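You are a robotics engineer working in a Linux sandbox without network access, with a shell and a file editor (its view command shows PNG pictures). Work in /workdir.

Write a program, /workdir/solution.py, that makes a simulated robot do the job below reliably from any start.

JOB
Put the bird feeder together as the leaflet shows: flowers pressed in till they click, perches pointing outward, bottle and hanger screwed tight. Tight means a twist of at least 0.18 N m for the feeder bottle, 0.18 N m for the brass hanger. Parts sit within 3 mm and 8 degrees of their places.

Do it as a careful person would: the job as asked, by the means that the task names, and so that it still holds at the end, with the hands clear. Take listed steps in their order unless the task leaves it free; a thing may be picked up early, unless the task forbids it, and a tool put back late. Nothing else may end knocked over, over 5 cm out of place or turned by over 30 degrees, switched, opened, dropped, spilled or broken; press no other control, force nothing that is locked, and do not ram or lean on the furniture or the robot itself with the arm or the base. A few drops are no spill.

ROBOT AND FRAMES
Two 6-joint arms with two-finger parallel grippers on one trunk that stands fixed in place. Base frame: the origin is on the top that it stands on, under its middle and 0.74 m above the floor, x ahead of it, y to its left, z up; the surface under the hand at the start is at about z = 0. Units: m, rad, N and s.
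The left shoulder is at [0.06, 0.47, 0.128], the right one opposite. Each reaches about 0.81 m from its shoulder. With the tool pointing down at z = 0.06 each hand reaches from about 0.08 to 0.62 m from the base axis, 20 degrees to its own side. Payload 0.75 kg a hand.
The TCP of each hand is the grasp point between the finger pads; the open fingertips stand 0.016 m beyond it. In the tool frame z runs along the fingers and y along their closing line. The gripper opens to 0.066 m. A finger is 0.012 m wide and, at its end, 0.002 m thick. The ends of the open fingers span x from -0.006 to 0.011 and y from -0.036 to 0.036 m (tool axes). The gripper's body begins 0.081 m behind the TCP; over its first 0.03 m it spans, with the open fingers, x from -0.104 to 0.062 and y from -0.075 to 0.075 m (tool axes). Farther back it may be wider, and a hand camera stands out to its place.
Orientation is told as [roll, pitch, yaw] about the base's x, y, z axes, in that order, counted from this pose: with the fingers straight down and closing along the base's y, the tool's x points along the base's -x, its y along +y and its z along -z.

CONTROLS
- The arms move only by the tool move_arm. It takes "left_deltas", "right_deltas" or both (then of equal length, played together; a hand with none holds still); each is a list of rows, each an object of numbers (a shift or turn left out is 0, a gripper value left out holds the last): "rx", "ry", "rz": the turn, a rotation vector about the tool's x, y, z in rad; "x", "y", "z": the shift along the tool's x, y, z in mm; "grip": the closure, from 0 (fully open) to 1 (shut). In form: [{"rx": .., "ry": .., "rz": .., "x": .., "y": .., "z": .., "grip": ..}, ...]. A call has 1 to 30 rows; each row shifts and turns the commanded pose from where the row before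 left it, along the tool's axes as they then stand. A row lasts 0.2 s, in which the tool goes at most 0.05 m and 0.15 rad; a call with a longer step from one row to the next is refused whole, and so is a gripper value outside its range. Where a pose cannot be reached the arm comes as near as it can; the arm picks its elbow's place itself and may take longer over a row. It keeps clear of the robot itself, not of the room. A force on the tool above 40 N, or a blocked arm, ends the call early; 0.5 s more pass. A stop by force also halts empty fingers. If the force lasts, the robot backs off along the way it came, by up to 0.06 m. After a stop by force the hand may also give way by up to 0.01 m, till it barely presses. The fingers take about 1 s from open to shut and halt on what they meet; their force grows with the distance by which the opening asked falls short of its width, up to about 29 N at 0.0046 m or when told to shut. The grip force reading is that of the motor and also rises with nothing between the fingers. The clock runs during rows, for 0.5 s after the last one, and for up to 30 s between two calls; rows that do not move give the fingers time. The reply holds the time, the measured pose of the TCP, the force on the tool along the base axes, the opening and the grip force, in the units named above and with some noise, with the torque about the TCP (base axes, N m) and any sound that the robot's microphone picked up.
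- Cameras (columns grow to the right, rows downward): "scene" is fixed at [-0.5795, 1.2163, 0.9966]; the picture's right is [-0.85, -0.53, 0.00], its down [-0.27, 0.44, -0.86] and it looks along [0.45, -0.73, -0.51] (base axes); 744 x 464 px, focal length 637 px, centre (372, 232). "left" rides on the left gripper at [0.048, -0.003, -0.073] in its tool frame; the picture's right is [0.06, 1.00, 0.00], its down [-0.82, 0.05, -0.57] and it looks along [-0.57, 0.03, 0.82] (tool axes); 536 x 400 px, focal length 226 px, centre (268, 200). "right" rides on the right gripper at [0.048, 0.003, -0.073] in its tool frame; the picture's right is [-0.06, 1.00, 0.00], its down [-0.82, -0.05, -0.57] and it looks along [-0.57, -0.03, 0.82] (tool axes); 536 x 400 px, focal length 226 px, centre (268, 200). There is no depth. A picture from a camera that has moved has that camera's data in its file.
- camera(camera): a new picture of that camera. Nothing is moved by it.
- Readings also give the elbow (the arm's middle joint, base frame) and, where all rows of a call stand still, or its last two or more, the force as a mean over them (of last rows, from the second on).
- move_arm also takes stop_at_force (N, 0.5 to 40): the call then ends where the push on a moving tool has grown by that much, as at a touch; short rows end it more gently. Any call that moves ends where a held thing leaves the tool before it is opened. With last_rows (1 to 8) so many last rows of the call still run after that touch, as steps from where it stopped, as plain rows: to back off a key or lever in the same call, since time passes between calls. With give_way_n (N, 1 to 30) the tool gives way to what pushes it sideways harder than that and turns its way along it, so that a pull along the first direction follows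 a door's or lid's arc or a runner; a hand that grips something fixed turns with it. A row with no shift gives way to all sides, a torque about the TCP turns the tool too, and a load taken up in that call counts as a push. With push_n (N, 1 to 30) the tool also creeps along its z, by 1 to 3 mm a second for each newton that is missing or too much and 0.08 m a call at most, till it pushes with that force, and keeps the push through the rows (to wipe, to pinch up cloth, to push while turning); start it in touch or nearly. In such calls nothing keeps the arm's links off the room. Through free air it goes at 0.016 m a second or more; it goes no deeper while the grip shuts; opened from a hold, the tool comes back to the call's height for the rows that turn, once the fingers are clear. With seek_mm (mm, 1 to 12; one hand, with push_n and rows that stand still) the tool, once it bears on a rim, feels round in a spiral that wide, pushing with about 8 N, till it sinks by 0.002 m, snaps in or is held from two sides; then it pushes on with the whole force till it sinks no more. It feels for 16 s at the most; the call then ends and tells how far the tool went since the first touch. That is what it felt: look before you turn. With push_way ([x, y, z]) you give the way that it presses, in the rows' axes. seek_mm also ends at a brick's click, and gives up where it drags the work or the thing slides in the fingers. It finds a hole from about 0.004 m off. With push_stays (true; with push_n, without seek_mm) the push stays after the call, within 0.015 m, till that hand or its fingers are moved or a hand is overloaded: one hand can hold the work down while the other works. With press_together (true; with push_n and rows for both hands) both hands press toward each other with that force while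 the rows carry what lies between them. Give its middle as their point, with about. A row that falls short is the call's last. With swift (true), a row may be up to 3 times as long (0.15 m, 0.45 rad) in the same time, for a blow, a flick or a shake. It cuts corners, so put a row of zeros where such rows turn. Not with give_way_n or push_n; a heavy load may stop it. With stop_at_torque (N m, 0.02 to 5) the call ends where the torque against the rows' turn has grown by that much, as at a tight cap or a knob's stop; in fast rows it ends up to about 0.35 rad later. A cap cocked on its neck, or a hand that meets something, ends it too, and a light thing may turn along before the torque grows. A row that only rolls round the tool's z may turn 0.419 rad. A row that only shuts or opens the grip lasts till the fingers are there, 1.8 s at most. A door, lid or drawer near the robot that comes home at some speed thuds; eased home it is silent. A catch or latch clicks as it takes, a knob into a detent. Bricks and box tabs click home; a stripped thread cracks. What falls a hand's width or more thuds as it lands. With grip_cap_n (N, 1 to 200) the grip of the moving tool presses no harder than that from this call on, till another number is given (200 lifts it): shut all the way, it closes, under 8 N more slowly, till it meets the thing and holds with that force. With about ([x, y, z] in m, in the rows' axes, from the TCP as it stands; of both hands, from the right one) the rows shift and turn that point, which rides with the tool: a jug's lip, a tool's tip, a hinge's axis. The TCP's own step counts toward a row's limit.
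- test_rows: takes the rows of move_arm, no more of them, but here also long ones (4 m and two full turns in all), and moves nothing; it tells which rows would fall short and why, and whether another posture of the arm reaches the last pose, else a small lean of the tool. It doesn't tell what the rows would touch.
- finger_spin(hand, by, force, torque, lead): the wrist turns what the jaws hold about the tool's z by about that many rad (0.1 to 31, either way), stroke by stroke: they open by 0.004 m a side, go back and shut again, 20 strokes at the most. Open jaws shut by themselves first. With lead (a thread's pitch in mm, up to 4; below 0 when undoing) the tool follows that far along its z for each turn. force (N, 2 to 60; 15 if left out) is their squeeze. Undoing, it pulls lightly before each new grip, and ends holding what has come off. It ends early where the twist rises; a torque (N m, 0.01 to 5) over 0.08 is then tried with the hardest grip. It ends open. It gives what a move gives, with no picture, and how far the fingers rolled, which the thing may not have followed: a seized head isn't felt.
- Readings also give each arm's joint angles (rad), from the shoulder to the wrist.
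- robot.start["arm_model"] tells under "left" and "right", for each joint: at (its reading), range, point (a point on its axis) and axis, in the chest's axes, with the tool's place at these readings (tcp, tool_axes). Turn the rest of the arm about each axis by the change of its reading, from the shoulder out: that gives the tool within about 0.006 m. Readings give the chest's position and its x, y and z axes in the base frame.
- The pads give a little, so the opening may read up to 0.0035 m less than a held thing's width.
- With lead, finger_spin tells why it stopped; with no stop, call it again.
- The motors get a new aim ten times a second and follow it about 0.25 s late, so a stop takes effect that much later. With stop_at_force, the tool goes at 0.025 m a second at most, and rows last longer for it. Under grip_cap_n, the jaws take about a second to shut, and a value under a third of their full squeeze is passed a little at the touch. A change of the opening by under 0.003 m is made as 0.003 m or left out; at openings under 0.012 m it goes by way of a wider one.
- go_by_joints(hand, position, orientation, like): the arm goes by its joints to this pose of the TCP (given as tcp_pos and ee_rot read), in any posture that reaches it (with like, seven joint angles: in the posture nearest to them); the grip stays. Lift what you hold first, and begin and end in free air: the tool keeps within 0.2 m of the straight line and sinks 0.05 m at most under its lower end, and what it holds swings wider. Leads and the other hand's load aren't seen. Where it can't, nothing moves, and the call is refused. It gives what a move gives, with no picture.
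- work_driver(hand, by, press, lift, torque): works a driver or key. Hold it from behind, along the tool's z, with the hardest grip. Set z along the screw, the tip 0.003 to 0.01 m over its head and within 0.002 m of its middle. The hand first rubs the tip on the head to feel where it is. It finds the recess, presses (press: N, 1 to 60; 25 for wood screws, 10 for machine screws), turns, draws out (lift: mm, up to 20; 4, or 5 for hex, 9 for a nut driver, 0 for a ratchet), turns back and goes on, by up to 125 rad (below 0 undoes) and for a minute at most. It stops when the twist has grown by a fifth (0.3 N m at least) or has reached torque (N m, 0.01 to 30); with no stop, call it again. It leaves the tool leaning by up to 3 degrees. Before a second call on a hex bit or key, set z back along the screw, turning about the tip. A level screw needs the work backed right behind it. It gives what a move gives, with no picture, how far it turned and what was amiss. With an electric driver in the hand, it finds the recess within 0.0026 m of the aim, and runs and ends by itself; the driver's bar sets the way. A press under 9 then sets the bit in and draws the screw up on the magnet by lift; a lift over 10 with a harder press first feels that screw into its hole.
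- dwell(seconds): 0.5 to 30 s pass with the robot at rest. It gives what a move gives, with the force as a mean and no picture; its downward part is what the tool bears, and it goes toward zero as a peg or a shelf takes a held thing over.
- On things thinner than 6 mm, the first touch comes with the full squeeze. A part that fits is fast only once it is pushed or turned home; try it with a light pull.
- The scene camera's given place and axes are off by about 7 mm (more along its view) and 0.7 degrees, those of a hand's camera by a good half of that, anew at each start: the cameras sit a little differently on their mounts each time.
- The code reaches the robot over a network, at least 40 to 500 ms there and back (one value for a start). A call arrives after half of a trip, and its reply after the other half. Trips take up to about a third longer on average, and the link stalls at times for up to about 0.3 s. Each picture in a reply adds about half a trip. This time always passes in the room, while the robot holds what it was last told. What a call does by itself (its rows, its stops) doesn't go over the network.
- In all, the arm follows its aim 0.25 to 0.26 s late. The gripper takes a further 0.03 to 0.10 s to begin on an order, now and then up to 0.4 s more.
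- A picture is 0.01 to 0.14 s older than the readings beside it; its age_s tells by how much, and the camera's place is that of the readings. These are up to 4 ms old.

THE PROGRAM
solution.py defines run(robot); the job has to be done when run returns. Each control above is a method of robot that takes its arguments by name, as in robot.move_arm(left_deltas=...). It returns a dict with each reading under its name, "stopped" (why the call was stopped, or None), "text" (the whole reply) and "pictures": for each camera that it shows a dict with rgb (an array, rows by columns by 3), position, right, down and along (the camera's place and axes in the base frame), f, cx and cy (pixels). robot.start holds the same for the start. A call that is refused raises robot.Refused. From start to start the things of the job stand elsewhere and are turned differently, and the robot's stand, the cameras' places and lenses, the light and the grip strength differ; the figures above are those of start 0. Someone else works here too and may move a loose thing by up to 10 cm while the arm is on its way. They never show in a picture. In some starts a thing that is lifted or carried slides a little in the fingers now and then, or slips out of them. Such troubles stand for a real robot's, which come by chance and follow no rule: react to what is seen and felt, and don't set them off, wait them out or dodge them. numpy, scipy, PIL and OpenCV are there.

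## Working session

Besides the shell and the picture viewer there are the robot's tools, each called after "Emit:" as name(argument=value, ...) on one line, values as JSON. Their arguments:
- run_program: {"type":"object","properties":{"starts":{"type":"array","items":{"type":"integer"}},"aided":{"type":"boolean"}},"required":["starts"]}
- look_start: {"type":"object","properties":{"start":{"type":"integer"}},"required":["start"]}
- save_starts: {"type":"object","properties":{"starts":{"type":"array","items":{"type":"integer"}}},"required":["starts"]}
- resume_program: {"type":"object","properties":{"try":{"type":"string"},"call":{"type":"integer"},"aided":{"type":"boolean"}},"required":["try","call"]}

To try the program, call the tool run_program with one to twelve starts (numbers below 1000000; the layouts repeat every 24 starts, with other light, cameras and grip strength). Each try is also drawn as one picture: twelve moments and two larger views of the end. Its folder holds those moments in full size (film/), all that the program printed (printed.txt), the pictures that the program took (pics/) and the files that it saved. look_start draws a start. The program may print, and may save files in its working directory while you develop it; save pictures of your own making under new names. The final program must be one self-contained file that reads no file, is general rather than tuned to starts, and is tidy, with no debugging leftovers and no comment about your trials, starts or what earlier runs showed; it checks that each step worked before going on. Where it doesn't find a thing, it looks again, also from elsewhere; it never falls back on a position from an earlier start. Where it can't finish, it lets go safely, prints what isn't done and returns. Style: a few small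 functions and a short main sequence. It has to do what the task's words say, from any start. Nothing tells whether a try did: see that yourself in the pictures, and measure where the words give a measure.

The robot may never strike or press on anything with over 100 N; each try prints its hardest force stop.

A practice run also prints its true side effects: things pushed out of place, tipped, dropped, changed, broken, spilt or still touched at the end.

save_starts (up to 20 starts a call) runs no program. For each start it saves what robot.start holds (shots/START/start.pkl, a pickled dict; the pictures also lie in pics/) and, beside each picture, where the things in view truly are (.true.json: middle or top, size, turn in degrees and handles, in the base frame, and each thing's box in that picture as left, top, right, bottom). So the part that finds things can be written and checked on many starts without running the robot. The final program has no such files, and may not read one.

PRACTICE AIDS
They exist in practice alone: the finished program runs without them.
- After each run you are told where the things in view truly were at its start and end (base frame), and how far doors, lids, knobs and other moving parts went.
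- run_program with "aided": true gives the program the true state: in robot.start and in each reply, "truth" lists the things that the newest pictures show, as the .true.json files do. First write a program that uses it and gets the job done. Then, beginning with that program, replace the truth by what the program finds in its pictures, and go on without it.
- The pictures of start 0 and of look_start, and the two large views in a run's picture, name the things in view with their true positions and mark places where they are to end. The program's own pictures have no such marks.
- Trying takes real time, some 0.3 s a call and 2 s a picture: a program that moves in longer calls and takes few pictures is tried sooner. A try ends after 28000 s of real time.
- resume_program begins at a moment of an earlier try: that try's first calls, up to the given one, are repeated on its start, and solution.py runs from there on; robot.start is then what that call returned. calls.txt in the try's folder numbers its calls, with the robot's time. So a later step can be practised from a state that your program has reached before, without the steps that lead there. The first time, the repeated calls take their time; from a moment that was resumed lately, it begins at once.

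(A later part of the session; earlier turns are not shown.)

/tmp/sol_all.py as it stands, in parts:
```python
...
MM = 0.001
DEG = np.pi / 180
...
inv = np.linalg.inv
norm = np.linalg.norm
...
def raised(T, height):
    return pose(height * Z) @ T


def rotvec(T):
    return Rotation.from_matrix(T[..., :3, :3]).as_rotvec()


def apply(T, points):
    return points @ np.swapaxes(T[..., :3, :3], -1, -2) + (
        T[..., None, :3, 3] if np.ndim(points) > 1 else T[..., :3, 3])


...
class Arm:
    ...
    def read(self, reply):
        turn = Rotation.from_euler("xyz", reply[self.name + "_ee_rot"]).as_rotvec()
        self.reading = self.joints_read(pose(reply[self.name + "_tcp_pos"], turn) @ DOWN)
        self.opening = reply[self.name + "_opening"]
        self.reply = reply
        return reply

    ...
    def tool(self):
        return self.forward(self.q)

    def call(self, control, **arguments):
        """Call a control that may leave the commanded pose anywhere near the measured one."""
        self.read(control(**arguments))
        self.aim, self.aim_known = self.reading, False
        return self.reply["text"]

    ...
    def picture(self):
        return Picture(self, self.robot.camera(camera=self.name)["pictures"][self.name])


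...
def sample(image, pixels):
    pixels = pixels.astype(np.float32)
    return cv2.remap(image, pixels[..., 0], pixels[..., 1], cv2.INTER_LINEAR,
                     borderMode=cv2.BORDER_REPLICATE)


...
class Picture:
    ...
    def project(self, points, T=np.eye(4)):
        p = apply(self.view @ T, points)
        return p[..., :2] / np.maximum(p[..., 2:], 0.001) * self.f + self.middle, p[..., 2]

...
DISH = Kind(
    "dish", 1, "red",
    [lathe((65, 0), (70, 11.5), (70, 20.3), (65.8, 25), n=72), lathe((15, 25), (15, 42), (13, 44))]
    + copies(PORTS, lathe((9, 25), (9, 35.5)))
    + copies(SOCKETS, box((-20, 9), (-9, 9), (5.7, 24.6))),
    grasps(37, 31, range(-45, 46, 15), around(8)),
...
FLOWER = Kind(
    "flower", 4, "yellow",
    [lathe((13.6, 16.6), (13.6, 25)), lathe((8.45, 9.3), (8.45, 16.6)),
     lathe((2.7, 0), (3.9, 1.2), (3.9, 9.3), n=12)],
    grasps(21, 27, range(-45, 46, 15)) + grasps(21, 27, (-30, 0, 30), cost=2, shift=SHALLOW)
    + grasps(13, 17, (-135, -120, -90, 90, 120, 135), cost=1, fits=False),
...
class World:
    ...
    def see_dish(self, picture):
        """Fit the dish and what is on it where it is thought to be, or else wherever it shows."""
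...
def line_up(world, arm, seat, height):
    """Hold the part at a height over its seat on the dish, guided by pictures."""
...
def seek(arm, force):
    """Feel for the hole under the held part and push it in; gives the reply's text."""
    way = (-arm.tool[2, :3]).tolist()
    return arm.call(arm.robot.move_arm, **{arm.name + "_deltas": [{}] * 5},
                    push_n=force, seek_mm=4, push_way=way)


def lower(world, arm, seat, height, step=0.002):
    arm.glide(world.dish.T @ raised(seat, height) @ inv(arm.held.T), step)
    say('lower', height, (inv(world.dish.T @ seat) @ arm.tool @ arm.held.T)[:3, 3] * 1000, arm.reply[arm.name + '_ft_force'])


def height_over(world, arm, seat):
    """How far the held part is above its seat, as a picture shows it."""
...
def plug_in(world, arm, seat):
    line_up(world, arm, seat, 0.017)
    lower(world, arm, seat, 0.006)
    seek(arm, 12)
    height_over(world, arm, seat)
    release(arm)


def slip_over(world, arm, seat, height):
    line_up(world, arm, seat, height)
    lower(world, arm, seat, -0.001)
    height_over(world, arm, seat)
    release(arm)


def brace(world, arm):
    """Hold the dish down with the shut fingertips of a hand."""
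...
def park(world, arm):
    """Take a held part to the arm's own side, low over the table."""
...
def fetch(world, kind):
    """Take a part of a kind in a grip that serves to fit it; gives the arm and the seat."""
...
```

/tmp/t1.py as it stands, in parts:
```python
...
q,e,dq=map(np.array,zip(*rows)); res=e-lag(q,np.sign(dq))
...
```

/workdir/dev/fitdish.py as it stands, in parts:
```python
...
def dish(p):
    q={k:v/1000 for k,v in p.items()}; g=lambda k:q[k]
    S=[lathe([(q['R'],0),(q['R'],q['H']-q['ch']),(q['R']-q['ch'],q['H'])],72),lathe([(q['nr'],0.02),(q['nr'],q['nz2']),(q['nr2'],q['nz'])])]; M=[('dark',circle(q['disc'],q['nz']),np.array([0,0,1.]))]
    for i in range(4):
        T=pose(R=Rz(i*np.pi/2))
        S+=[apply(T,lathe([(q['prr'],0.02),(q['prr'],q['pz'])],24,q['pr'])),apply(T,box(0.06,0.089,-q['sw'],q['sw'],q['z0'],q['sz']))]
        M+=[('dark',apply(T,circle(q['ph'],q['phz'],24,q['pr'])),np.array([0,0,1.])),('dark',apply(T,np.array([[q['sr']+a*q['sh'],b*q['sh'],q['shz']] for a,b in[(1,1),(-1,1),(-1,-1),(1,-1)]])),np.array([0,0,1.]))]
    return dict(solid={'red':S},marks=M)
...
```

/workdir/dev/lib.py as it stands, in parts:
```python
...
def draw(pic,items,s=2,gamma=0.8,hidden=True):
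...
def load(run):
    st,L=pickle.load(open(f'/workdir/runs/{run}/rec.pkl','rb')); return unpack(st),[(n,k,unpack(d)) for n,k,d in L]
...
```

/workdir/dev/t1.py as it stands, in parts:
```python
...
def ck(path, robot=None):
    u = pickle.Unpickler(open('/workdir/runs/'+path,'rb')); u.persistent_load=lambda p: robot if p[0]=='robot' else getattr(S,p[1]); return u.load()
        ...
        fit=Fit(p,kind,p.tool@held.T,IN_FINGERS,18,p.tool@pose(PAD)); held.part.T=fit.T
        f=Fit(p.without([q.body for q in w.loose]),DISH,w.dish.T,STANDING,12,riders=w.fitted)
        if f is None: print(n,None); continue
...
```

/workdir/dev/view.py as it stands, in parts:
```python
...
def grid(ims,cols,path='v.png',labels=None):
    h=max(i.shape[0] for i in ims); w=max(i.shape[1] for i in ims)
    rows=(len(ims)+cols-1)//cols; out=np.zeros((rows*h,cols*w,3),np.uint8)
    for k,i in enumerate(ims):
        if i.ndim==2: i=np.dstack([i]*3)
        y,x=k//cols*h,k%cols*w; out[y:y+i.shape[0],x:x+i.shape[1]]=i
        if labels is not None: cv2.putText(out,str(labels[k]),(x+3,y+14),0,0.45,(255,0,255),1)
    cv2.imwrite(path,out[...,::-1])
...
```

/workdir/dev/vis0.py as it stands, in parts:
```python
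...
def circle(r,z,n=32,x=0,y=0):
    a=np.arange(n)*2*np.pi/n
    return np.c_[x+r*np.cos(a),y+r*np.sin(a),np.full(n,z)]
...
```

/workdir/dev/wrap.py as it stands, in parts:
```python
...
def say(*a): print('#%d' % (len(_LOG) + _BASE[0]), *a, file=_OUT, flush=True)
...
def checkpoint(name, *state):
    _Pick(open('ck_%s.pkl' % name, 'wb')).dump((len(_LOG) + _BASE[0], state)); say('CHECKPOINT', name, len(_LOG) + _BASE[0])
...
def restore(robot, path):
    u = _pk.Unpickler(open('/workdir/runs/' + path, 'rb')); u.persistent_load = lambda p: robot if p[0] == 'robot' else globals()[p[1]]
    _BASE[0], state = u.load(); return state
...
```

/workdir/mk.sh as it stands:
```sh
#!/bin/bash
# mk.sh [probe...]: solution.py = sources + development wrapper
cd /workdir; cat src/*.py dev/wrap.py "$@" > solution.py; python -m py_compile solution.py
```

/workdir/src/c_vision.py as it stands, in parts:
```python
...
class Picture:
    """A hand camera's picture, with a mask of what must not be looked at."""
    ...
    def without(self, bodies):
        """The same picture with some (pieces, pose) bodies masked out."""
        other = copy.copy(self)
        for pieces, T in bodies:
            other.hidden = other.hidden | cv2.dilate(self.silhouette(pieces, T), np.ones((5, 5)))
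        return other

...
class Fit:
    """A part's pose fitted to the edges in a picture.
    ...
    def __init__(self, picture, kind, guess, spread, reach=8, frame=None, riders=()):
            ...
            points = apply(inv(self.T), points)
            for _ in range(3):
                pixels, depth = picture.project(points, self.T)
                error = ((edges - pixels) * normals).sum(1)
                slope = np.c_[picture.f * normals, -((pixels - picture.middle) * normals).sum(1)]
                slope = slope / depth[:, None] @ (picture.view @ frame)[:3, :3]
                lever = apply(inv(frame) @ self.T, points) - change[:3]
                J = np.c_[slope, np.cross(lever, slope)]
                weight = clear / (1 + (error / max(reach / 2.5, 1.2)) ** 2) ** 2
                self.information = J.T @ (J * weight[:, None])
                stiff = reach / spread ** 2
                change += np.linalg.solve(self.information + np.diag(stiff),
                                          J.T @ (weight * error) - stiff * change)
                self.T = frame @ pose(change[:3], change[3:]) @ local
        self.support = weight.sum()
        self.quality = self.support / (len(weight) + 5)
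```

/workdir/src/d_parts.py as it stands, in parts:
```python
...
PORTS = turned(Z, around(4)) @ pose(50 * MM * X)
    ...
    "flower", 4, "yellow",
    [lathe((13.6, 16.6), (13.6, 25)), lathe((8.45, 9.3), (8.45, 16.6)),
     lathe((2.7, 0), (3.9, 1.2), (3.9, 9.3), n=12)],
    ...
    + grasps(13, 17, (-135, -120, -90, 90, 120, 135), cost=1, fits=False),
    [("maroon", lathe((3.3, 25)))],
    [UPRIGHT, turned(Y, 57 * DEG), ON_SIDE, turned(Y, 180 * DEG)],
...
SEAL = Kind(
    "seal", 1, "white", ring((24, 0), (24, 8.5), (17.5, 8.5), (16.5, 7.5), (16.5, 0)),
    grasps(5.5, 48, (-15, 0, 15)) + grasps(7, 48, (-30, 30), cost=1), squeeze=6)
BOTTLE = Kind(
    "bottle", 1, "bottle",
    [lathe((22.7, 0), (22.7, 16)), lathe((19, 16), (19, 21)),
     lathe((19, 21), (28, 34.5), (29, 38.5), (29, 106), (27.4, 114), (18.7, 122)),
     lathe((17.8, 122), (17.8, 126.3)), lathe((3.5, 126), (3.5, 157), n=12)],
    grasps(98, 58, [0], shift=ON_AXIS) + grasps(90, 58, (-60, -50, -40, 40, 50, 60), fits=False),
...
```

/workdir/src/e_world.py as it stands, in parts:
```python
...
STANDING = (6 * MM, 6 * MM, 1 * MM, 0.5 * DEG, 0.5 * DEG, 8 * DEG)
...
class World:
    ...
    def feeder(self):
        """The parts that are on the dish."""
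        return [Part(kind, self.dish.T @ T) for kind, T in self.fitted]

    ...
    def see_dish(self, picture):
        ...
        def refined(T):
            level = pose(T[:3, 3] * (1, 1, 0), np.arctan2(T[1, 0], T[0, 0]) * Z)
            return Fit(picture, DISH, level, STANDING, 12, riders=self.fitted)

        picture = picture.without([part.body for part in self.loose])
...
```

View /workdir/v.png

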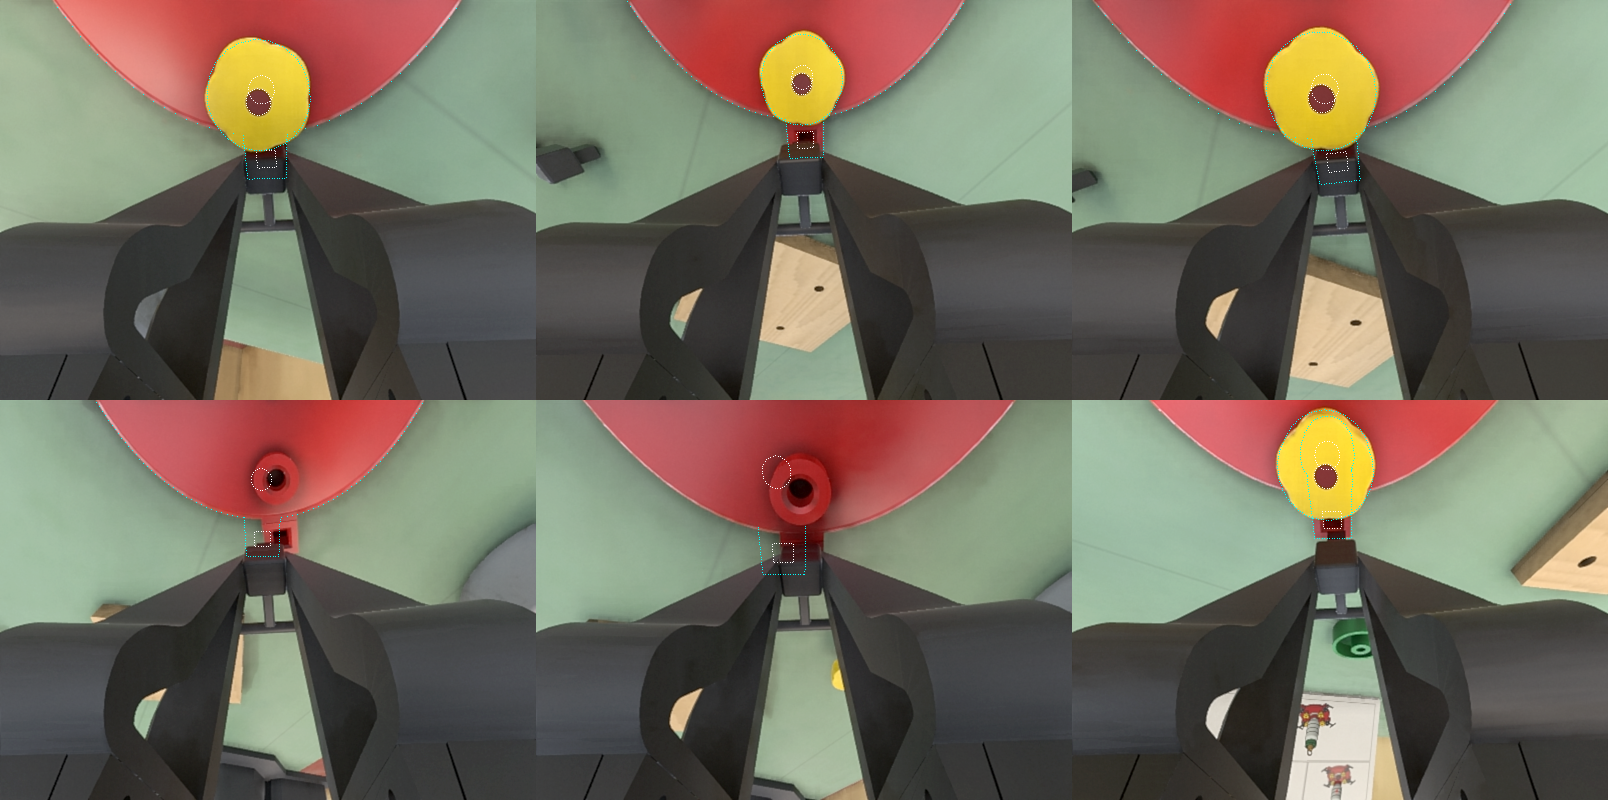

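```bash
cd /workdir && python - <<'E'
p='src/c_vision.py'; s=open(p).read()
s=s.replace("""                weight = clear / (1 + (error / max(reach / 2.5, 1.2)) ** 2) ** 2
""","""                tolerance = np.maximum(max(reach / 2.5, 1.2), 0.5 * MM * picture.f / depth)
                weight = clear / (1 + (error / tolerance) ** 2) ** 2
""")
open(p,'w').write(s)
p='src/e_world.py'; s=open(p).read()
s=s.replace("""            return Fit(picture, DISH, level, STANDING, 12, riders=self.fitted)
""","""            reach = 24 if picture.eye[2, 3] < 0.16 else 12
            return Fit(picture, DISH, level, STANDING, reach, riders=self.fitted)
""")
open(p,'w').write(s)
E
cd dev; sed -i 's/STANDING,12,riders/STANDING,24,riders/' t1.py; python t1.py
cat > t2.py <<'E'
from t1 import *
st,L=load('014_start0'); ims=[]
for name,n in (('done1',193),('done2',216),('done3',244),('held3',232),('done4',271),('done5',294),('done6',319)):
    _,(w,*_)=ck(f'014_start0/ck_{name}.pkl'); w.fitted=w.fitted[1:]
    arm=w.arms[L[n-1][1]['camera']=='right']
    for i in range(n-1,0,-1):
        if L[i-1][0]!='camera': arm.read(L[i-1][2]); break
    p=Picture(arm,L[n-1][2]['pictures'][arm.name])
    f=Fit(p.without([q.body for q in w.loose+w.feeder()]),DISH,w.dish.T,STANDING,24)
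    print(n,round(f.quality,2),round(f.support),f.T[:3,3]*1000)
    for k,T in w.fitted:
        g=Fit(p,k,f.T@T,(.0003,.0003,.005,.001,.001,.05),8); m=inv(f.T@T)@g.T
        g2=Fit(p,k,f.T@T,(.005,.005,.005,.001,.001,.05),8); m2=inv(f.T@T)@g2.T
        if g.support>15: print('   ',k.name,round(g.quality,2),round(g.support),m[:3,3]*1000,m2[:3,3]*1000,rotvec(m2)/DEG)
    ims.append(draw(p,[(DISH,f.T)]+[(k,f.T@T) for k,T in w.fitted],1,hidden=False))
grid(ims[-6:],3,'/workdir/v.png')
E
python t2.py
```

```text
152 0.85 249 dish [229.776  -7.997  -0.501] [  -0.171   -0.137 -150.301] over [ 2.854 -0.15  19.384] [0.05  1.541 0.461]
207 0.7 204 dish [230.244  -9.294  -0.712] [  -0.459    0.158 -150.841] over [-2.315 -0.089 19.53 ] [-0.113  1.081  0.052]
232 0.83 245 dish [229.182 -12.746  -0.171] [  -0.438   -0.147 -148.103] over [ 2.003 -2.537 20.033] [-0.021 -0.252 -0.396]
261 0.65 149 dish [229.46  -12.255   0.592] [   0.208    0.175 -147.881] over [-0.111 -0.716 22.885] [-0.441  0.837 -0.028]
268 0.54 101 dish [231.388 -12.44    1.228] [   0.198    0.256 -148.7  ] over [-1.208 -0.412  0.103] [-0.981 -0.043  0.678]
286 0.6 141 dish [231.414 -12.433   0.935] [  -0.159    0.549 -148.757] over [ 0.6   -1.703 21.432] [ 0.301 -1.118  0.68 ]
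291 0.48 100 dish [228.856 -14.388   1.745] [  -0.078    0.789 -145.691] over [-0.797  0.191 -3.004] [ 0.034  0.657 -2.751]
311 0.8 111 dish [227.68  -13.216   0.182] [  -0.813    0.614 -145.634] over [-0.424 -8.063 25.644] [ 0.402 -1.163 -3.321]
316 0.41 34 dish [223.78  -10.535   0.268] [  -0.878    0.726 -149.27 ] over [-2.826  0.206 -2.863] [0.745 3.952 3.073]
337 0.51 100 dish [225.19  -14.183   1.894] [  -0.275    1.053 -147.838] over [ 5.939  2.097 17.123] [ 0.201 -0.647  2.458]
193 0.85 270 [230.193  -9.146  -0.656]
    flower 0.58 47 [ 0.374 -0.072  5.337] [ 0.974 -0.005  3.573] [-0.001  0.001 -0.159]
216 0.75 171 [229.731 -11.862  -0.645]
    flower 0.65 38 [ 0.133  0.184 -0.167] [ 1.474 -0.105  0.908] [0.    0.    0.125]
    flower 0.54 42 [-0.133 -0.027 -0.363] [-1.644  0.158  3.166] [-0.     0.    -0.002]
244 0.88 254 [229.36  -12.592   0.02 ]
    flower 0.55 19 [0.094 0.034 1.114] [ 0.378 -0.13   1.809] [ 0.    -0.    -0.036]
    flower 0.67 55 [0.101 0.11  1.598] [0.332 0.258 2.618] [-0.     0.     0.122]
232 0.78 239 [229.187 -12.752  -0.169]
271 0.86 94 [231.221 -12.498   0.408]
    flower 0.55 60 [0.227 0.175 2.848] [0.499 0.176 3.862] [-0.    -0.    -0.098]
    perch 0.66 78 [-0.043 -0.449 -0.447] [-0.593 -0.463  0.485] [-0.002 -0.01   1.176]
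294 0.85 94 [227.752 -13.03    0.461]
    flower 0.55 64 [0.548 0.013 3.747] [ 0.731 -0.014  4.097] [0.004 0.001 0.214]
    perch 0.65 76 [ 0.002 -0.277  0.042] [ 1.116 -0.463 -2.047] [-0.005 -0.001  0.333]
319 0.75 84 [225.224 -12.975  -0.036]
    perch 0.69 80 [-0.025 -0.099 -0.903] [-0.757 -0.191  0.409] [-0.011 -0.005 -1.084]
```

View /workdir/v.png

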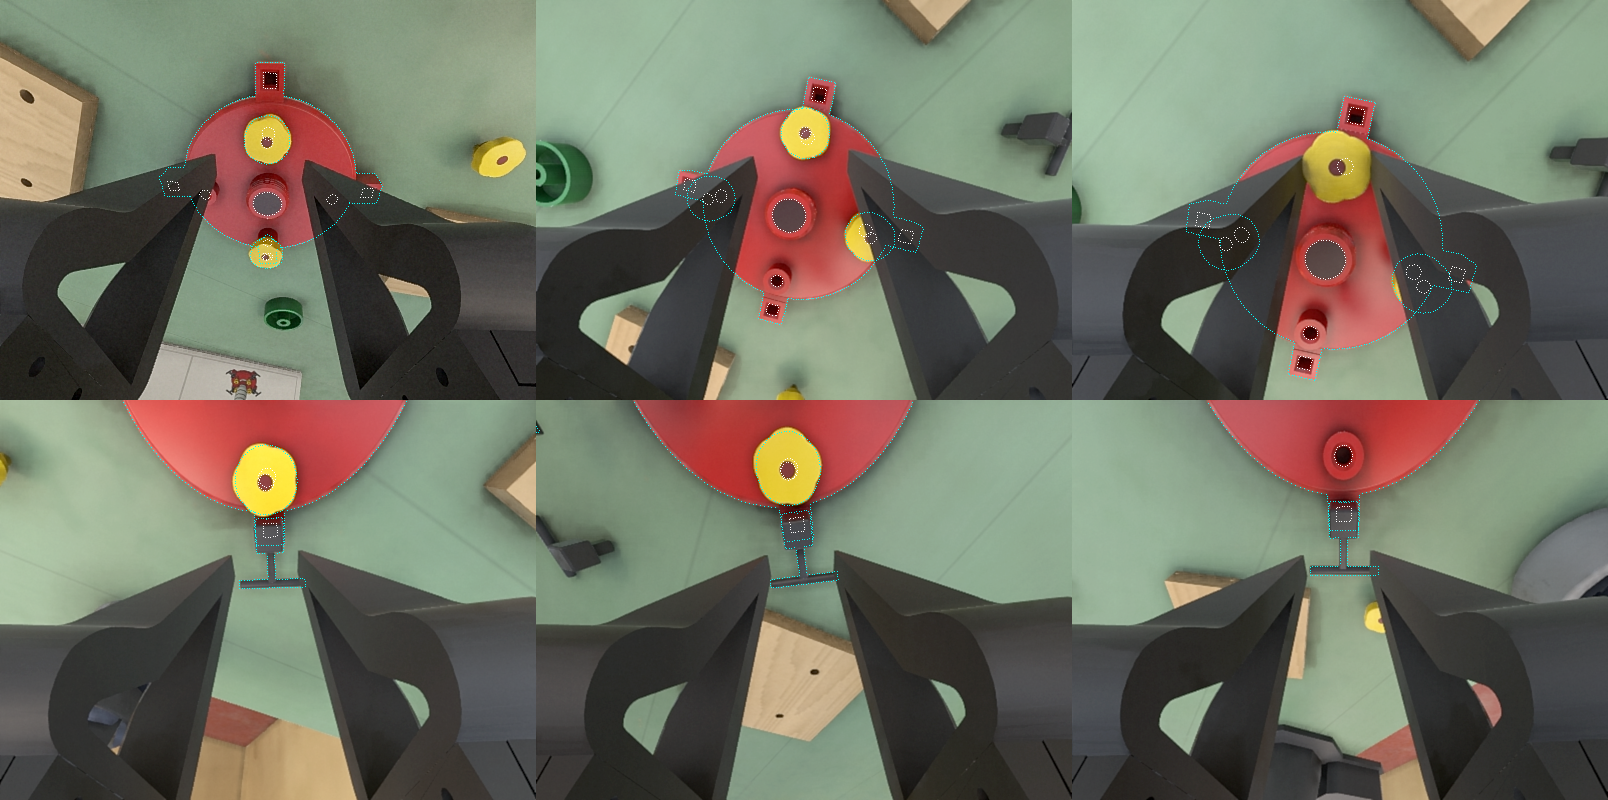

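```bash
cd /workdir/dev; cat > t3.py <<'E'
from t1 import *
st,L=load('014_start0'); ims=[]
for name,n in (('done4',271),('done5',294),('done3',244),('done2',216)):
    _,(w,*_)=ck(f'014_start0/ck_{name}.pkl'); w.fitted=w.fitted[1:]
    arm=w.arms[L[n-1][1]['camera']=='right']
    for i in range(n-1,0,-1):
        if L[i-1][0]!='camera': arm.read(L[i-1][2]); break
    p=Picture(arm,L[n-1][2]['pictures'][arm.name])
    f=Fit(p.without([q.body for q in w.loose+w.feeder()]),DISH,w.dish.T,STANDING,24)
    Ts=[f.T@T for k,T in w.fitted if k is FLOWER]; T=min(Ts,key=lambda T:norm(T[:3,3]-p.eye[:3,3]))
    x,y=np.meshgrid(np.arange(-200,200)*1e-4,np.arange(-200,200)*1e-4)
    px=p.project(np.dstack([x,y,0*x+.025]),T)[0]; im=sample(p.rgb,px).copy()
    print(apply(inv(T),p.eye[:3,3])*1000)
    for r in (33,130,140,150): cv2.circle(im,(200,200),r,(0,255,255),1)
    ims.append(im)
grid(ims,4,'/workdir/v.png')
E
python t3.py
```

```text
[ 14.155  -4.688 135.913]
[  5.282  -4.856 135.87 ]
[ 21.629  11.923 155.142]
[-47.593   7.614 155.57 ]
```

View /workdir/v.png

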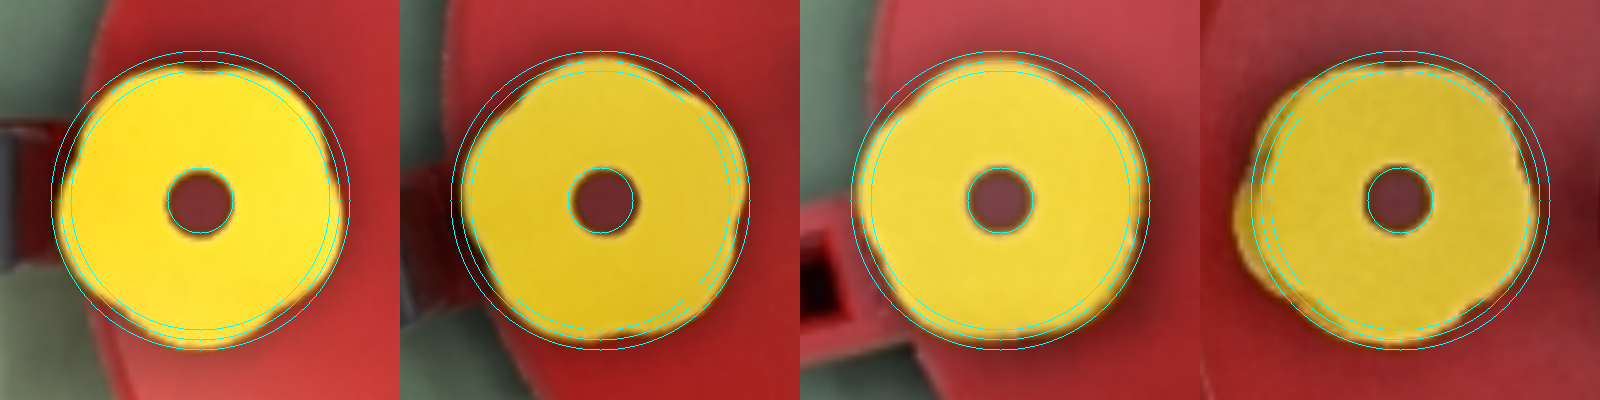

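```bash
cd /workdir && sed -i 's/lathe((13.6, 16.6), (13.6, 25))/lathe((13.95, 16.6), (13.95, 25))/; s/lathe((3.3, 25))/lathe((3.45, 25))/' src/d_parts.py && cat > dev/p6.py <<'E'

def done(w, part, seat):
    w.loose.remove(part); w.fitted.append((part.kind, seat))
def probe(robot):
    w, arm, seat = restore(robot, '014_start0/ck_held7.pkl'); w.fitted = w.fitted[1:]; part = arm.held.part
    plug_in(w, arm, seat); done(w, part, seat); w.see_dish(arm.picture()); checkpoint('perches', w)
    w.fitted.append((FLOWER, raised(PORTS, 26.2 * MM)[0] * np.nan)); w.fitted.pop()
    arm, seat = fetch(w, SEAL); part = arm.held.part
    slip_over(w, arm, seat, 0.024); done(w, part, seat); w.see_dish(arm.picture()); checkpoint('seal', w)
    arm, seat = fetch(w, BOTTLE); checkpoint('bottle', w, arm, seat); part = arm.held.part
    other = w.arms[arm is w.arms[0]]
    park(w, arm); brace(w, other); other.picture()
    line_up(w, arm, seat, 0.016); other.picture(); checkpoint('lined', w, arm, seat)
    lower(w, arm, seat, 0.006); other.picture()
    seek(arm, 8); height_over(w, arm, seat); other.picture(); checkpoint('on', w, arm, seat)
    for i in range(3):
        text = arm.call(robot.finger_spin, hand=arm.name, by=12, force=15, torque=0.25, lead=3)
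        say('spin', arm.tool[:3, 3] * 1000, arm.q, arm.reply[arm.name + '_torque']); arm.picture(); other.picture()
        if 'twist' in text or 'torque' in text.split('elbow')[-1]: break
    checkpoint('spun', w, arm, seat)
E
./mk.sh dev/p6.py
```

```text
(no output)
```

Emit:
resume_program(try="014_start0", call=334)

```text
start 0: the program ran to its end; ended at 1029 s after 103 calls; force stops 0; side effects: feeder dish is still touched; feeder bottle is still touched; feeder flower3 is still touched; picture: runs/015_start0/film.png
truly, at the start (base frame, m): feeder dish middle [0.391, -0.032, 0.022], turned 87.0 degrees; black perch middle [0.173, -0.101, 0.008], turned -60.0 degrees; black perch middle [0.284, -0.468, 0.008], turned -101.0 degrees; black perch middle [0.497, -0.359, 0.008], turned -51.0 degrees; white seal middle [0.378, 0.235, 0.005], turned -176.0 degrees; green ant moat middle [0.401, 0.117, 0.011], turned 24.0 degrees; yellow flower middle [0.218, 0.056, 0.013], turned 154.0 degrees; yellow flower middle [0.251, -0.002, 0.013], turned 140.0 degrees; yellow flower middle [0.324, 0.301, 0.013], turned 66.0 degrees; yellow flower middle [0.263, 0.15, 0.013], turned -31.0 degrees; feeder bottle middle [0.41, 0.36, 0.029], turned 89.0 degrees; brass hanger middle [0.494, -0.238, 0.009], turned -93.0 degrees; perch holder middle [0.33, -0.235, 0.009], turned -90.0 degrees; flower holder middle [0.207, 0.198, 0.008], turned -68.0 degrees; leaflet middle [0.698, 0.086, 0.133], turned -77.0 degrees
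truly, at the end (base frame, m): feeder dish middle [0.237, -0.02, 0.022], turned -73.0 degrees; black perch middle [0.208, 0.071, 0.026], turned 107.0 degrees; black perch middle [0.326, 0.008, 0.027], turned 17.0 degrees; black perch middle [0.147, -0.048, 0.025], turned -163.0 degrees; black perch middle [0.265, -0.111, 0.025], turned -72.0 degrees; white seal middle [0.236, -0.02, 0.029], turned 65.0 degrees; green ant moat middle [0.401, 0.117, 0.011], turned 24.0 degrees; yellow flower middle [0.119, 0.108, 0.013], turned 152.0 degrees; yellow flower middle [0.284, -0.005, 0.04], turned -143.0 degrees; yellow flower middle [0.251, -0.068, 0.039], turned 43.0 degrees; yellow flower middle [0.189, -0.035, 0.039], turned -89.0 degrees; feeder bottle middle [0.236, -0.021, 0.119], turned 127.0 degrees; perch holder middle [0.33, -0.235, 0.009], turned -90.0 degrees; flower holder middle [0.207, 0.198, 0.008], turned -68.0 degrees
calls 103 pics 25 t 1029.1 cpu 12
```

```bash
cd /workdir && cat runs/015_start0/out.txt | cut -c1-420
```

```text
#337 held perch [ 0.08 -0.47  1.82] [-0.27 -1.03 -0.17] q 0.58 47 open 0.0148
#337 dish [2.09 0.23 0.12] [ 0.51  0.36 -1.84] 0.55 103
#338 lined [-0.06 -0.34  0.49]
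#339 lower 0.006 [ 1.42 -0.83  4.87] [8.6, 19.7, 1.6]
#340    TEXT move_arm the right tool went since the first touch: [0.0041, 0.0028, -0.0045]
#341 held perch [-1.24 -0.16 -0.15] [ 0.36  8.59 -0.45] q 0.5 36 open 0.0148
#341 over [ 5.35  1.22 -7.4 ] [2.03 7.41 0.62]
#344 CHECKPOINT perches 344
#348 plan seal [376.36 236.04   5.43] 1 left tilts 1 0 0 [226.13 -14.77  25.43]
#357 pick seal left miss [-0.65 -1.15  0.78] q 0.78 open 0.0473 7.5
#360 held seal [0.37 0.71 1.5 ] [-0.29  0.16 -2.06] q 0.81 189 open 0.0476
#360 dish [-1.47 -1.18 -0.66] [ 0.18 -0.14 -0.64] 0.58 271
#369 lined [-0.15  1.08 -1.19]
#370 lower -0.001 [-0.89 -0.22  0.25] [-4.1, 11.6, -2.1]
#371 held seal [-0.   -0.05  1.25] [-0.1 -6.4 -1.7] q 0.43 103 open 0.0476
#371 over [ 0.23 -0.86 -1.02] [-0.06 -6.68  1.69]
#374 CHECKPOINT seal 374
#377 plan bottle [408.38 362.07  27.81] 90 left tilts 30 60 None [415. 355.   0.]
#387 pick bottle left miss [ 0.95 -1.2   1.83] q 0.59 open 0.0568 29.3
#391 held bottle [ 0.11  0.63 -0.66] [ 0.52  1.07 -0.67] q 0.67 160 open 0.0568
#393 put [ 0.63  0.85 -0.19] [-4.8, 1.7, 4.0]
#397 plan bottle [414.33 353.32  76.67] 0 left tilts 0 0 0 [226.82 -12.67  32.67]
#405 pick bottle left miss [1.31 0.63 1.38] q 0.62 open 0.0566 29.1
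#406 CHECKPOINT bottle 406
#409 brace -2.3967846638676993 [ 3.34  5.63 -0.4 ] [-3.0, -3.0, 10.9]
#413 held bottle [-0.46  0.54 -0.44] [-0.04 -0.78  0.66] q 0.46 96 open 0.0563
#413 dish [ 0.04 -0.41 -0.49] [ 0.02 -0.18  0.22] 0.62 311
#422 lined [-0.09  2.31 -1.88]
#423 CHECKPOINT lined 423
#424 lower 0.006 [-0.07  1.42 10.62] [2.0, -6.3, 6.9]
#426    TEXT move_arm the left tool went since the first touch: [0.0016, -0.0026, -0.0025]
#427 held bottle [-1.43 -0.2  -1.28] [-1.94 -4.57  0.29] q 0.46 93 open 0.0563
#427 over [ 8.13 -0.94  9.82] [ 0.52 -4.18  1.94]
#428 CHECKPOINT on 428
#429    TEXT finger_spin stopped: the force on the tool changed by as much as was asked; the commanded pose is now the measured one
#429    TEXT finger_spin fingers rolled: 4.189
#429    TEXT finger_spin strokes: 2
#429 STOP finger_spin the force on the tool changed by as much as was asked; the commanded pose is now the measured one
#429 spin [234.6  -16.4  193.64] [-1.22  0.59  0.82 -0.02  1.71  3.09] [-0.38, -0.03, 0.08]
#432    TEXT finger_spin fingers rolled: 0.052
#432    TEXT finger_spin strokes: 3
#432    TEXT finger_spin stopped: the arm has no room for the strokes
#432 STOP finger_spin the arm has no room for the strokes
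#432 spin [232.74 -15.34 195.91] [-1.22  0.59  0.81 -0.01  1.73  3.09] [0.04, -0.15, 0.06]
#435    TEXT finger_spin fingers rolled: 0.052
#435    TEXT finger_spin strokes: 3
#435    TEXT finger_spin stopped: the arm has no room for the strokes
#435 STOP finger_spin the arm has no room for the strokes
#435 spin [230.07 -14.95 197.22] [-1.23  0.59  0.81 -0.    1.73  3.09] [0.04, 0.07, -0.03]
#437 CHECKPOINT spun 437
```

View /workdir/runs/015_start0/film.png

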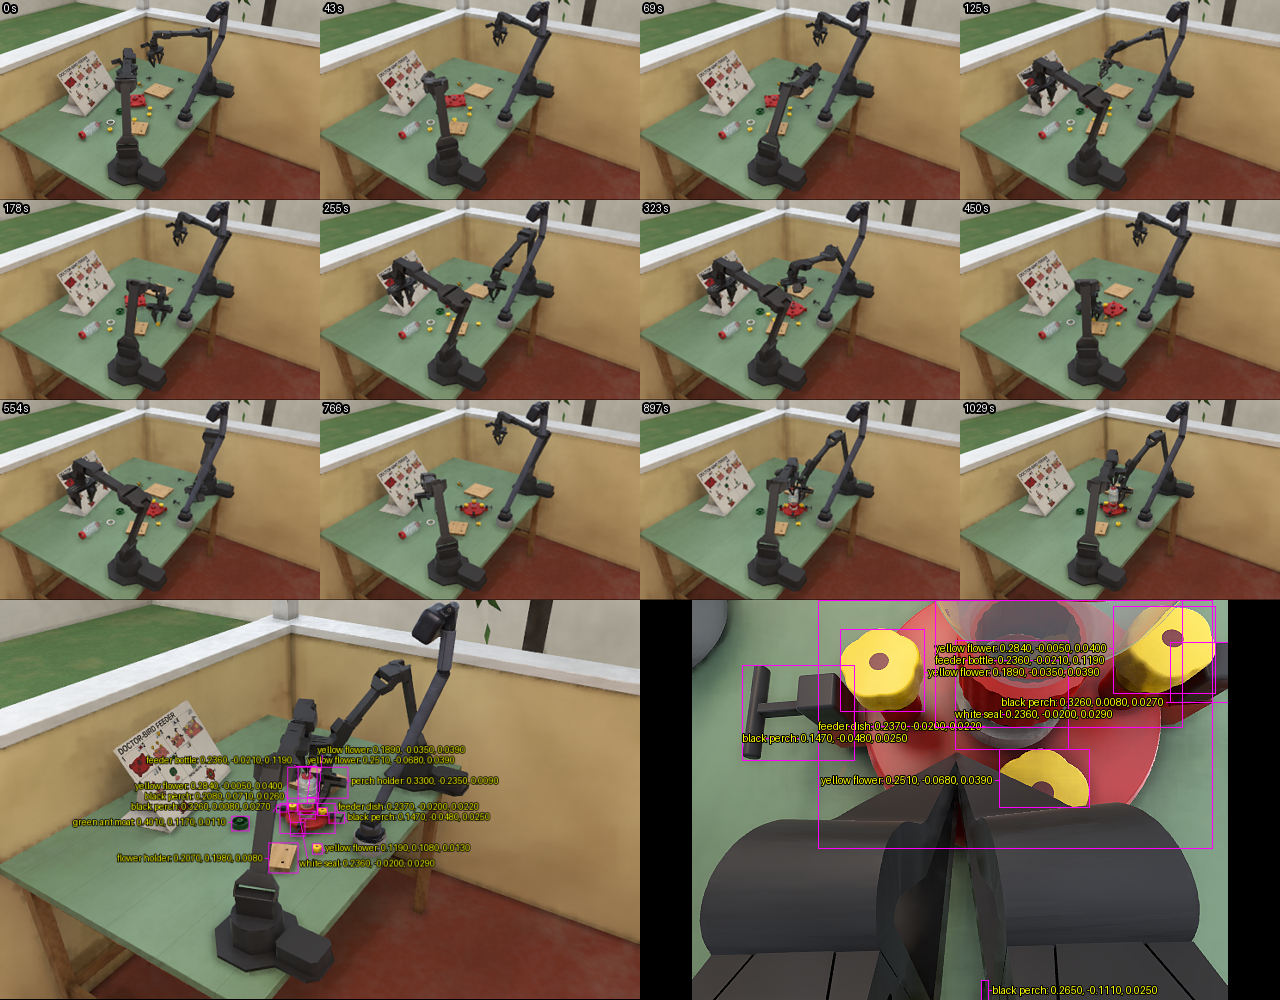

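```bash
cd /workdir && python dev/show.py 015 410 413 423 425 427 428 430 431 437 n=3 s=1.0; sed -n '335,440p' runs/015_start0/calls.txt | cut -c1-150 | tail -42; ls -la --time-style=full-iso runs/015_start0 | head -20
```

```text
396 858.3 s move_arm
397 858.4 s camera
398 861.1 s move_arm
399 861.2 s camera
400 863.0 s move_arm
401 864.4 s move_arm
402 866.2 s move_arm
403 867.6 s move_arm
404 869.0 s move_arm
405 870.2 s move_arm
406 872.2 s move_arm
407 873.7 s move_arm
408 879.6 s move_arm
409 883.2 s move_arm
410 883.2 s camera
411 890.0 s move_arm
412 892.6 s move_arm
413 892.6 s camera
414 894.5 s move_arm
415 895.8 s move_arm
416 897.2 s move_arm
417 898.6 s move_arm
418 900.0 s move_arm
419 901.4 s move_arm
420 902.8 s move_arm
421 904.2 s move_arm
422 905.6 s move_arm
423 905.6 s camera
424 907.9 s move_arm
425 908.0 s camera
426 925.2 s move_arm
427 925.3 s camera
428 925.5 s camera
429 955.0 s finger_spin
430 955.0 s camera
431 955.2 s camera
432 988.4 s finger_spin
433 988.5 s camera
434 988.6 s camera
435 1029.1 s finger_spin
436 1029.1 s camera
437 1029.3 s camera
total 8592
drwxr-xr-x  4 agent agent    4096 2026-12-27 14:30:49.780504663 +0000 .
drwxr-xr-x 34 agent agent    4096 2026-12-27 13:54:25.404602761 +0000 ..
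-rw-r--r--  1 agent agent    8871 1970-01-01 00:00:00.000000000 +0000 calls.txt
-rw-r--r--  1 agent agent   11684 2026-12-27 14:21:36.110864603 +0000 ck_bottle.pkl
-rw-r--r--  1 agent agent   11697 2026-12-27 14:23:02.159481698 +0000 ck_lined.pkl
-rw-r--r--  1 agent agent   11942 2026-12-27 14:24:18.277364393 +0000 ck_on.pkl
-rw-r--r--  1 agent agent   13272 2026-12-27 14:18:14.084538601 +0000 ck_perches.pkl
-rw-r--r--  1 agent agent   11361 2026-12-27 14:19:54.664534084 +0000 ck_seal.pkl
-rw-r--r--  1 agent agent   11632 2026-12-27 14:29:03.094014539 +0000 ck_spun.pkl
drwxr-xr-x  2 agent agent    4096 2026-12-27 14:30:49.760504664 +0000 film
-rw-r--r--  1 agent agent 1468395 1970-01-01 00:00:00.000000000 +0000 film.png
-rw-r--r--  1 agent agent    3608 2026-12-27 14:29:03.404940398 +0000 fits.pkl
-rw-r--r--  1 agent agent    3056 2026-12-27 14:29:03.094014539 +0000 out.txt
drwxr-xr-x  2 agent agent    4096 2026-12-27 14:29:03.074026098 +0000 pics
-rw-r--r--  1 agent agent      34 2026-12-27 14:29:03.404940398 +0000 printed.txt
-rw-r--r--  1 agent agent 7137508 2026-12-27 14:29:03.400509441 +0000 rec.pkl
-rw-r--r--  1 agent agent   69471 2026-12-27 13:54:25.408602761 +0000 solution.py
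```

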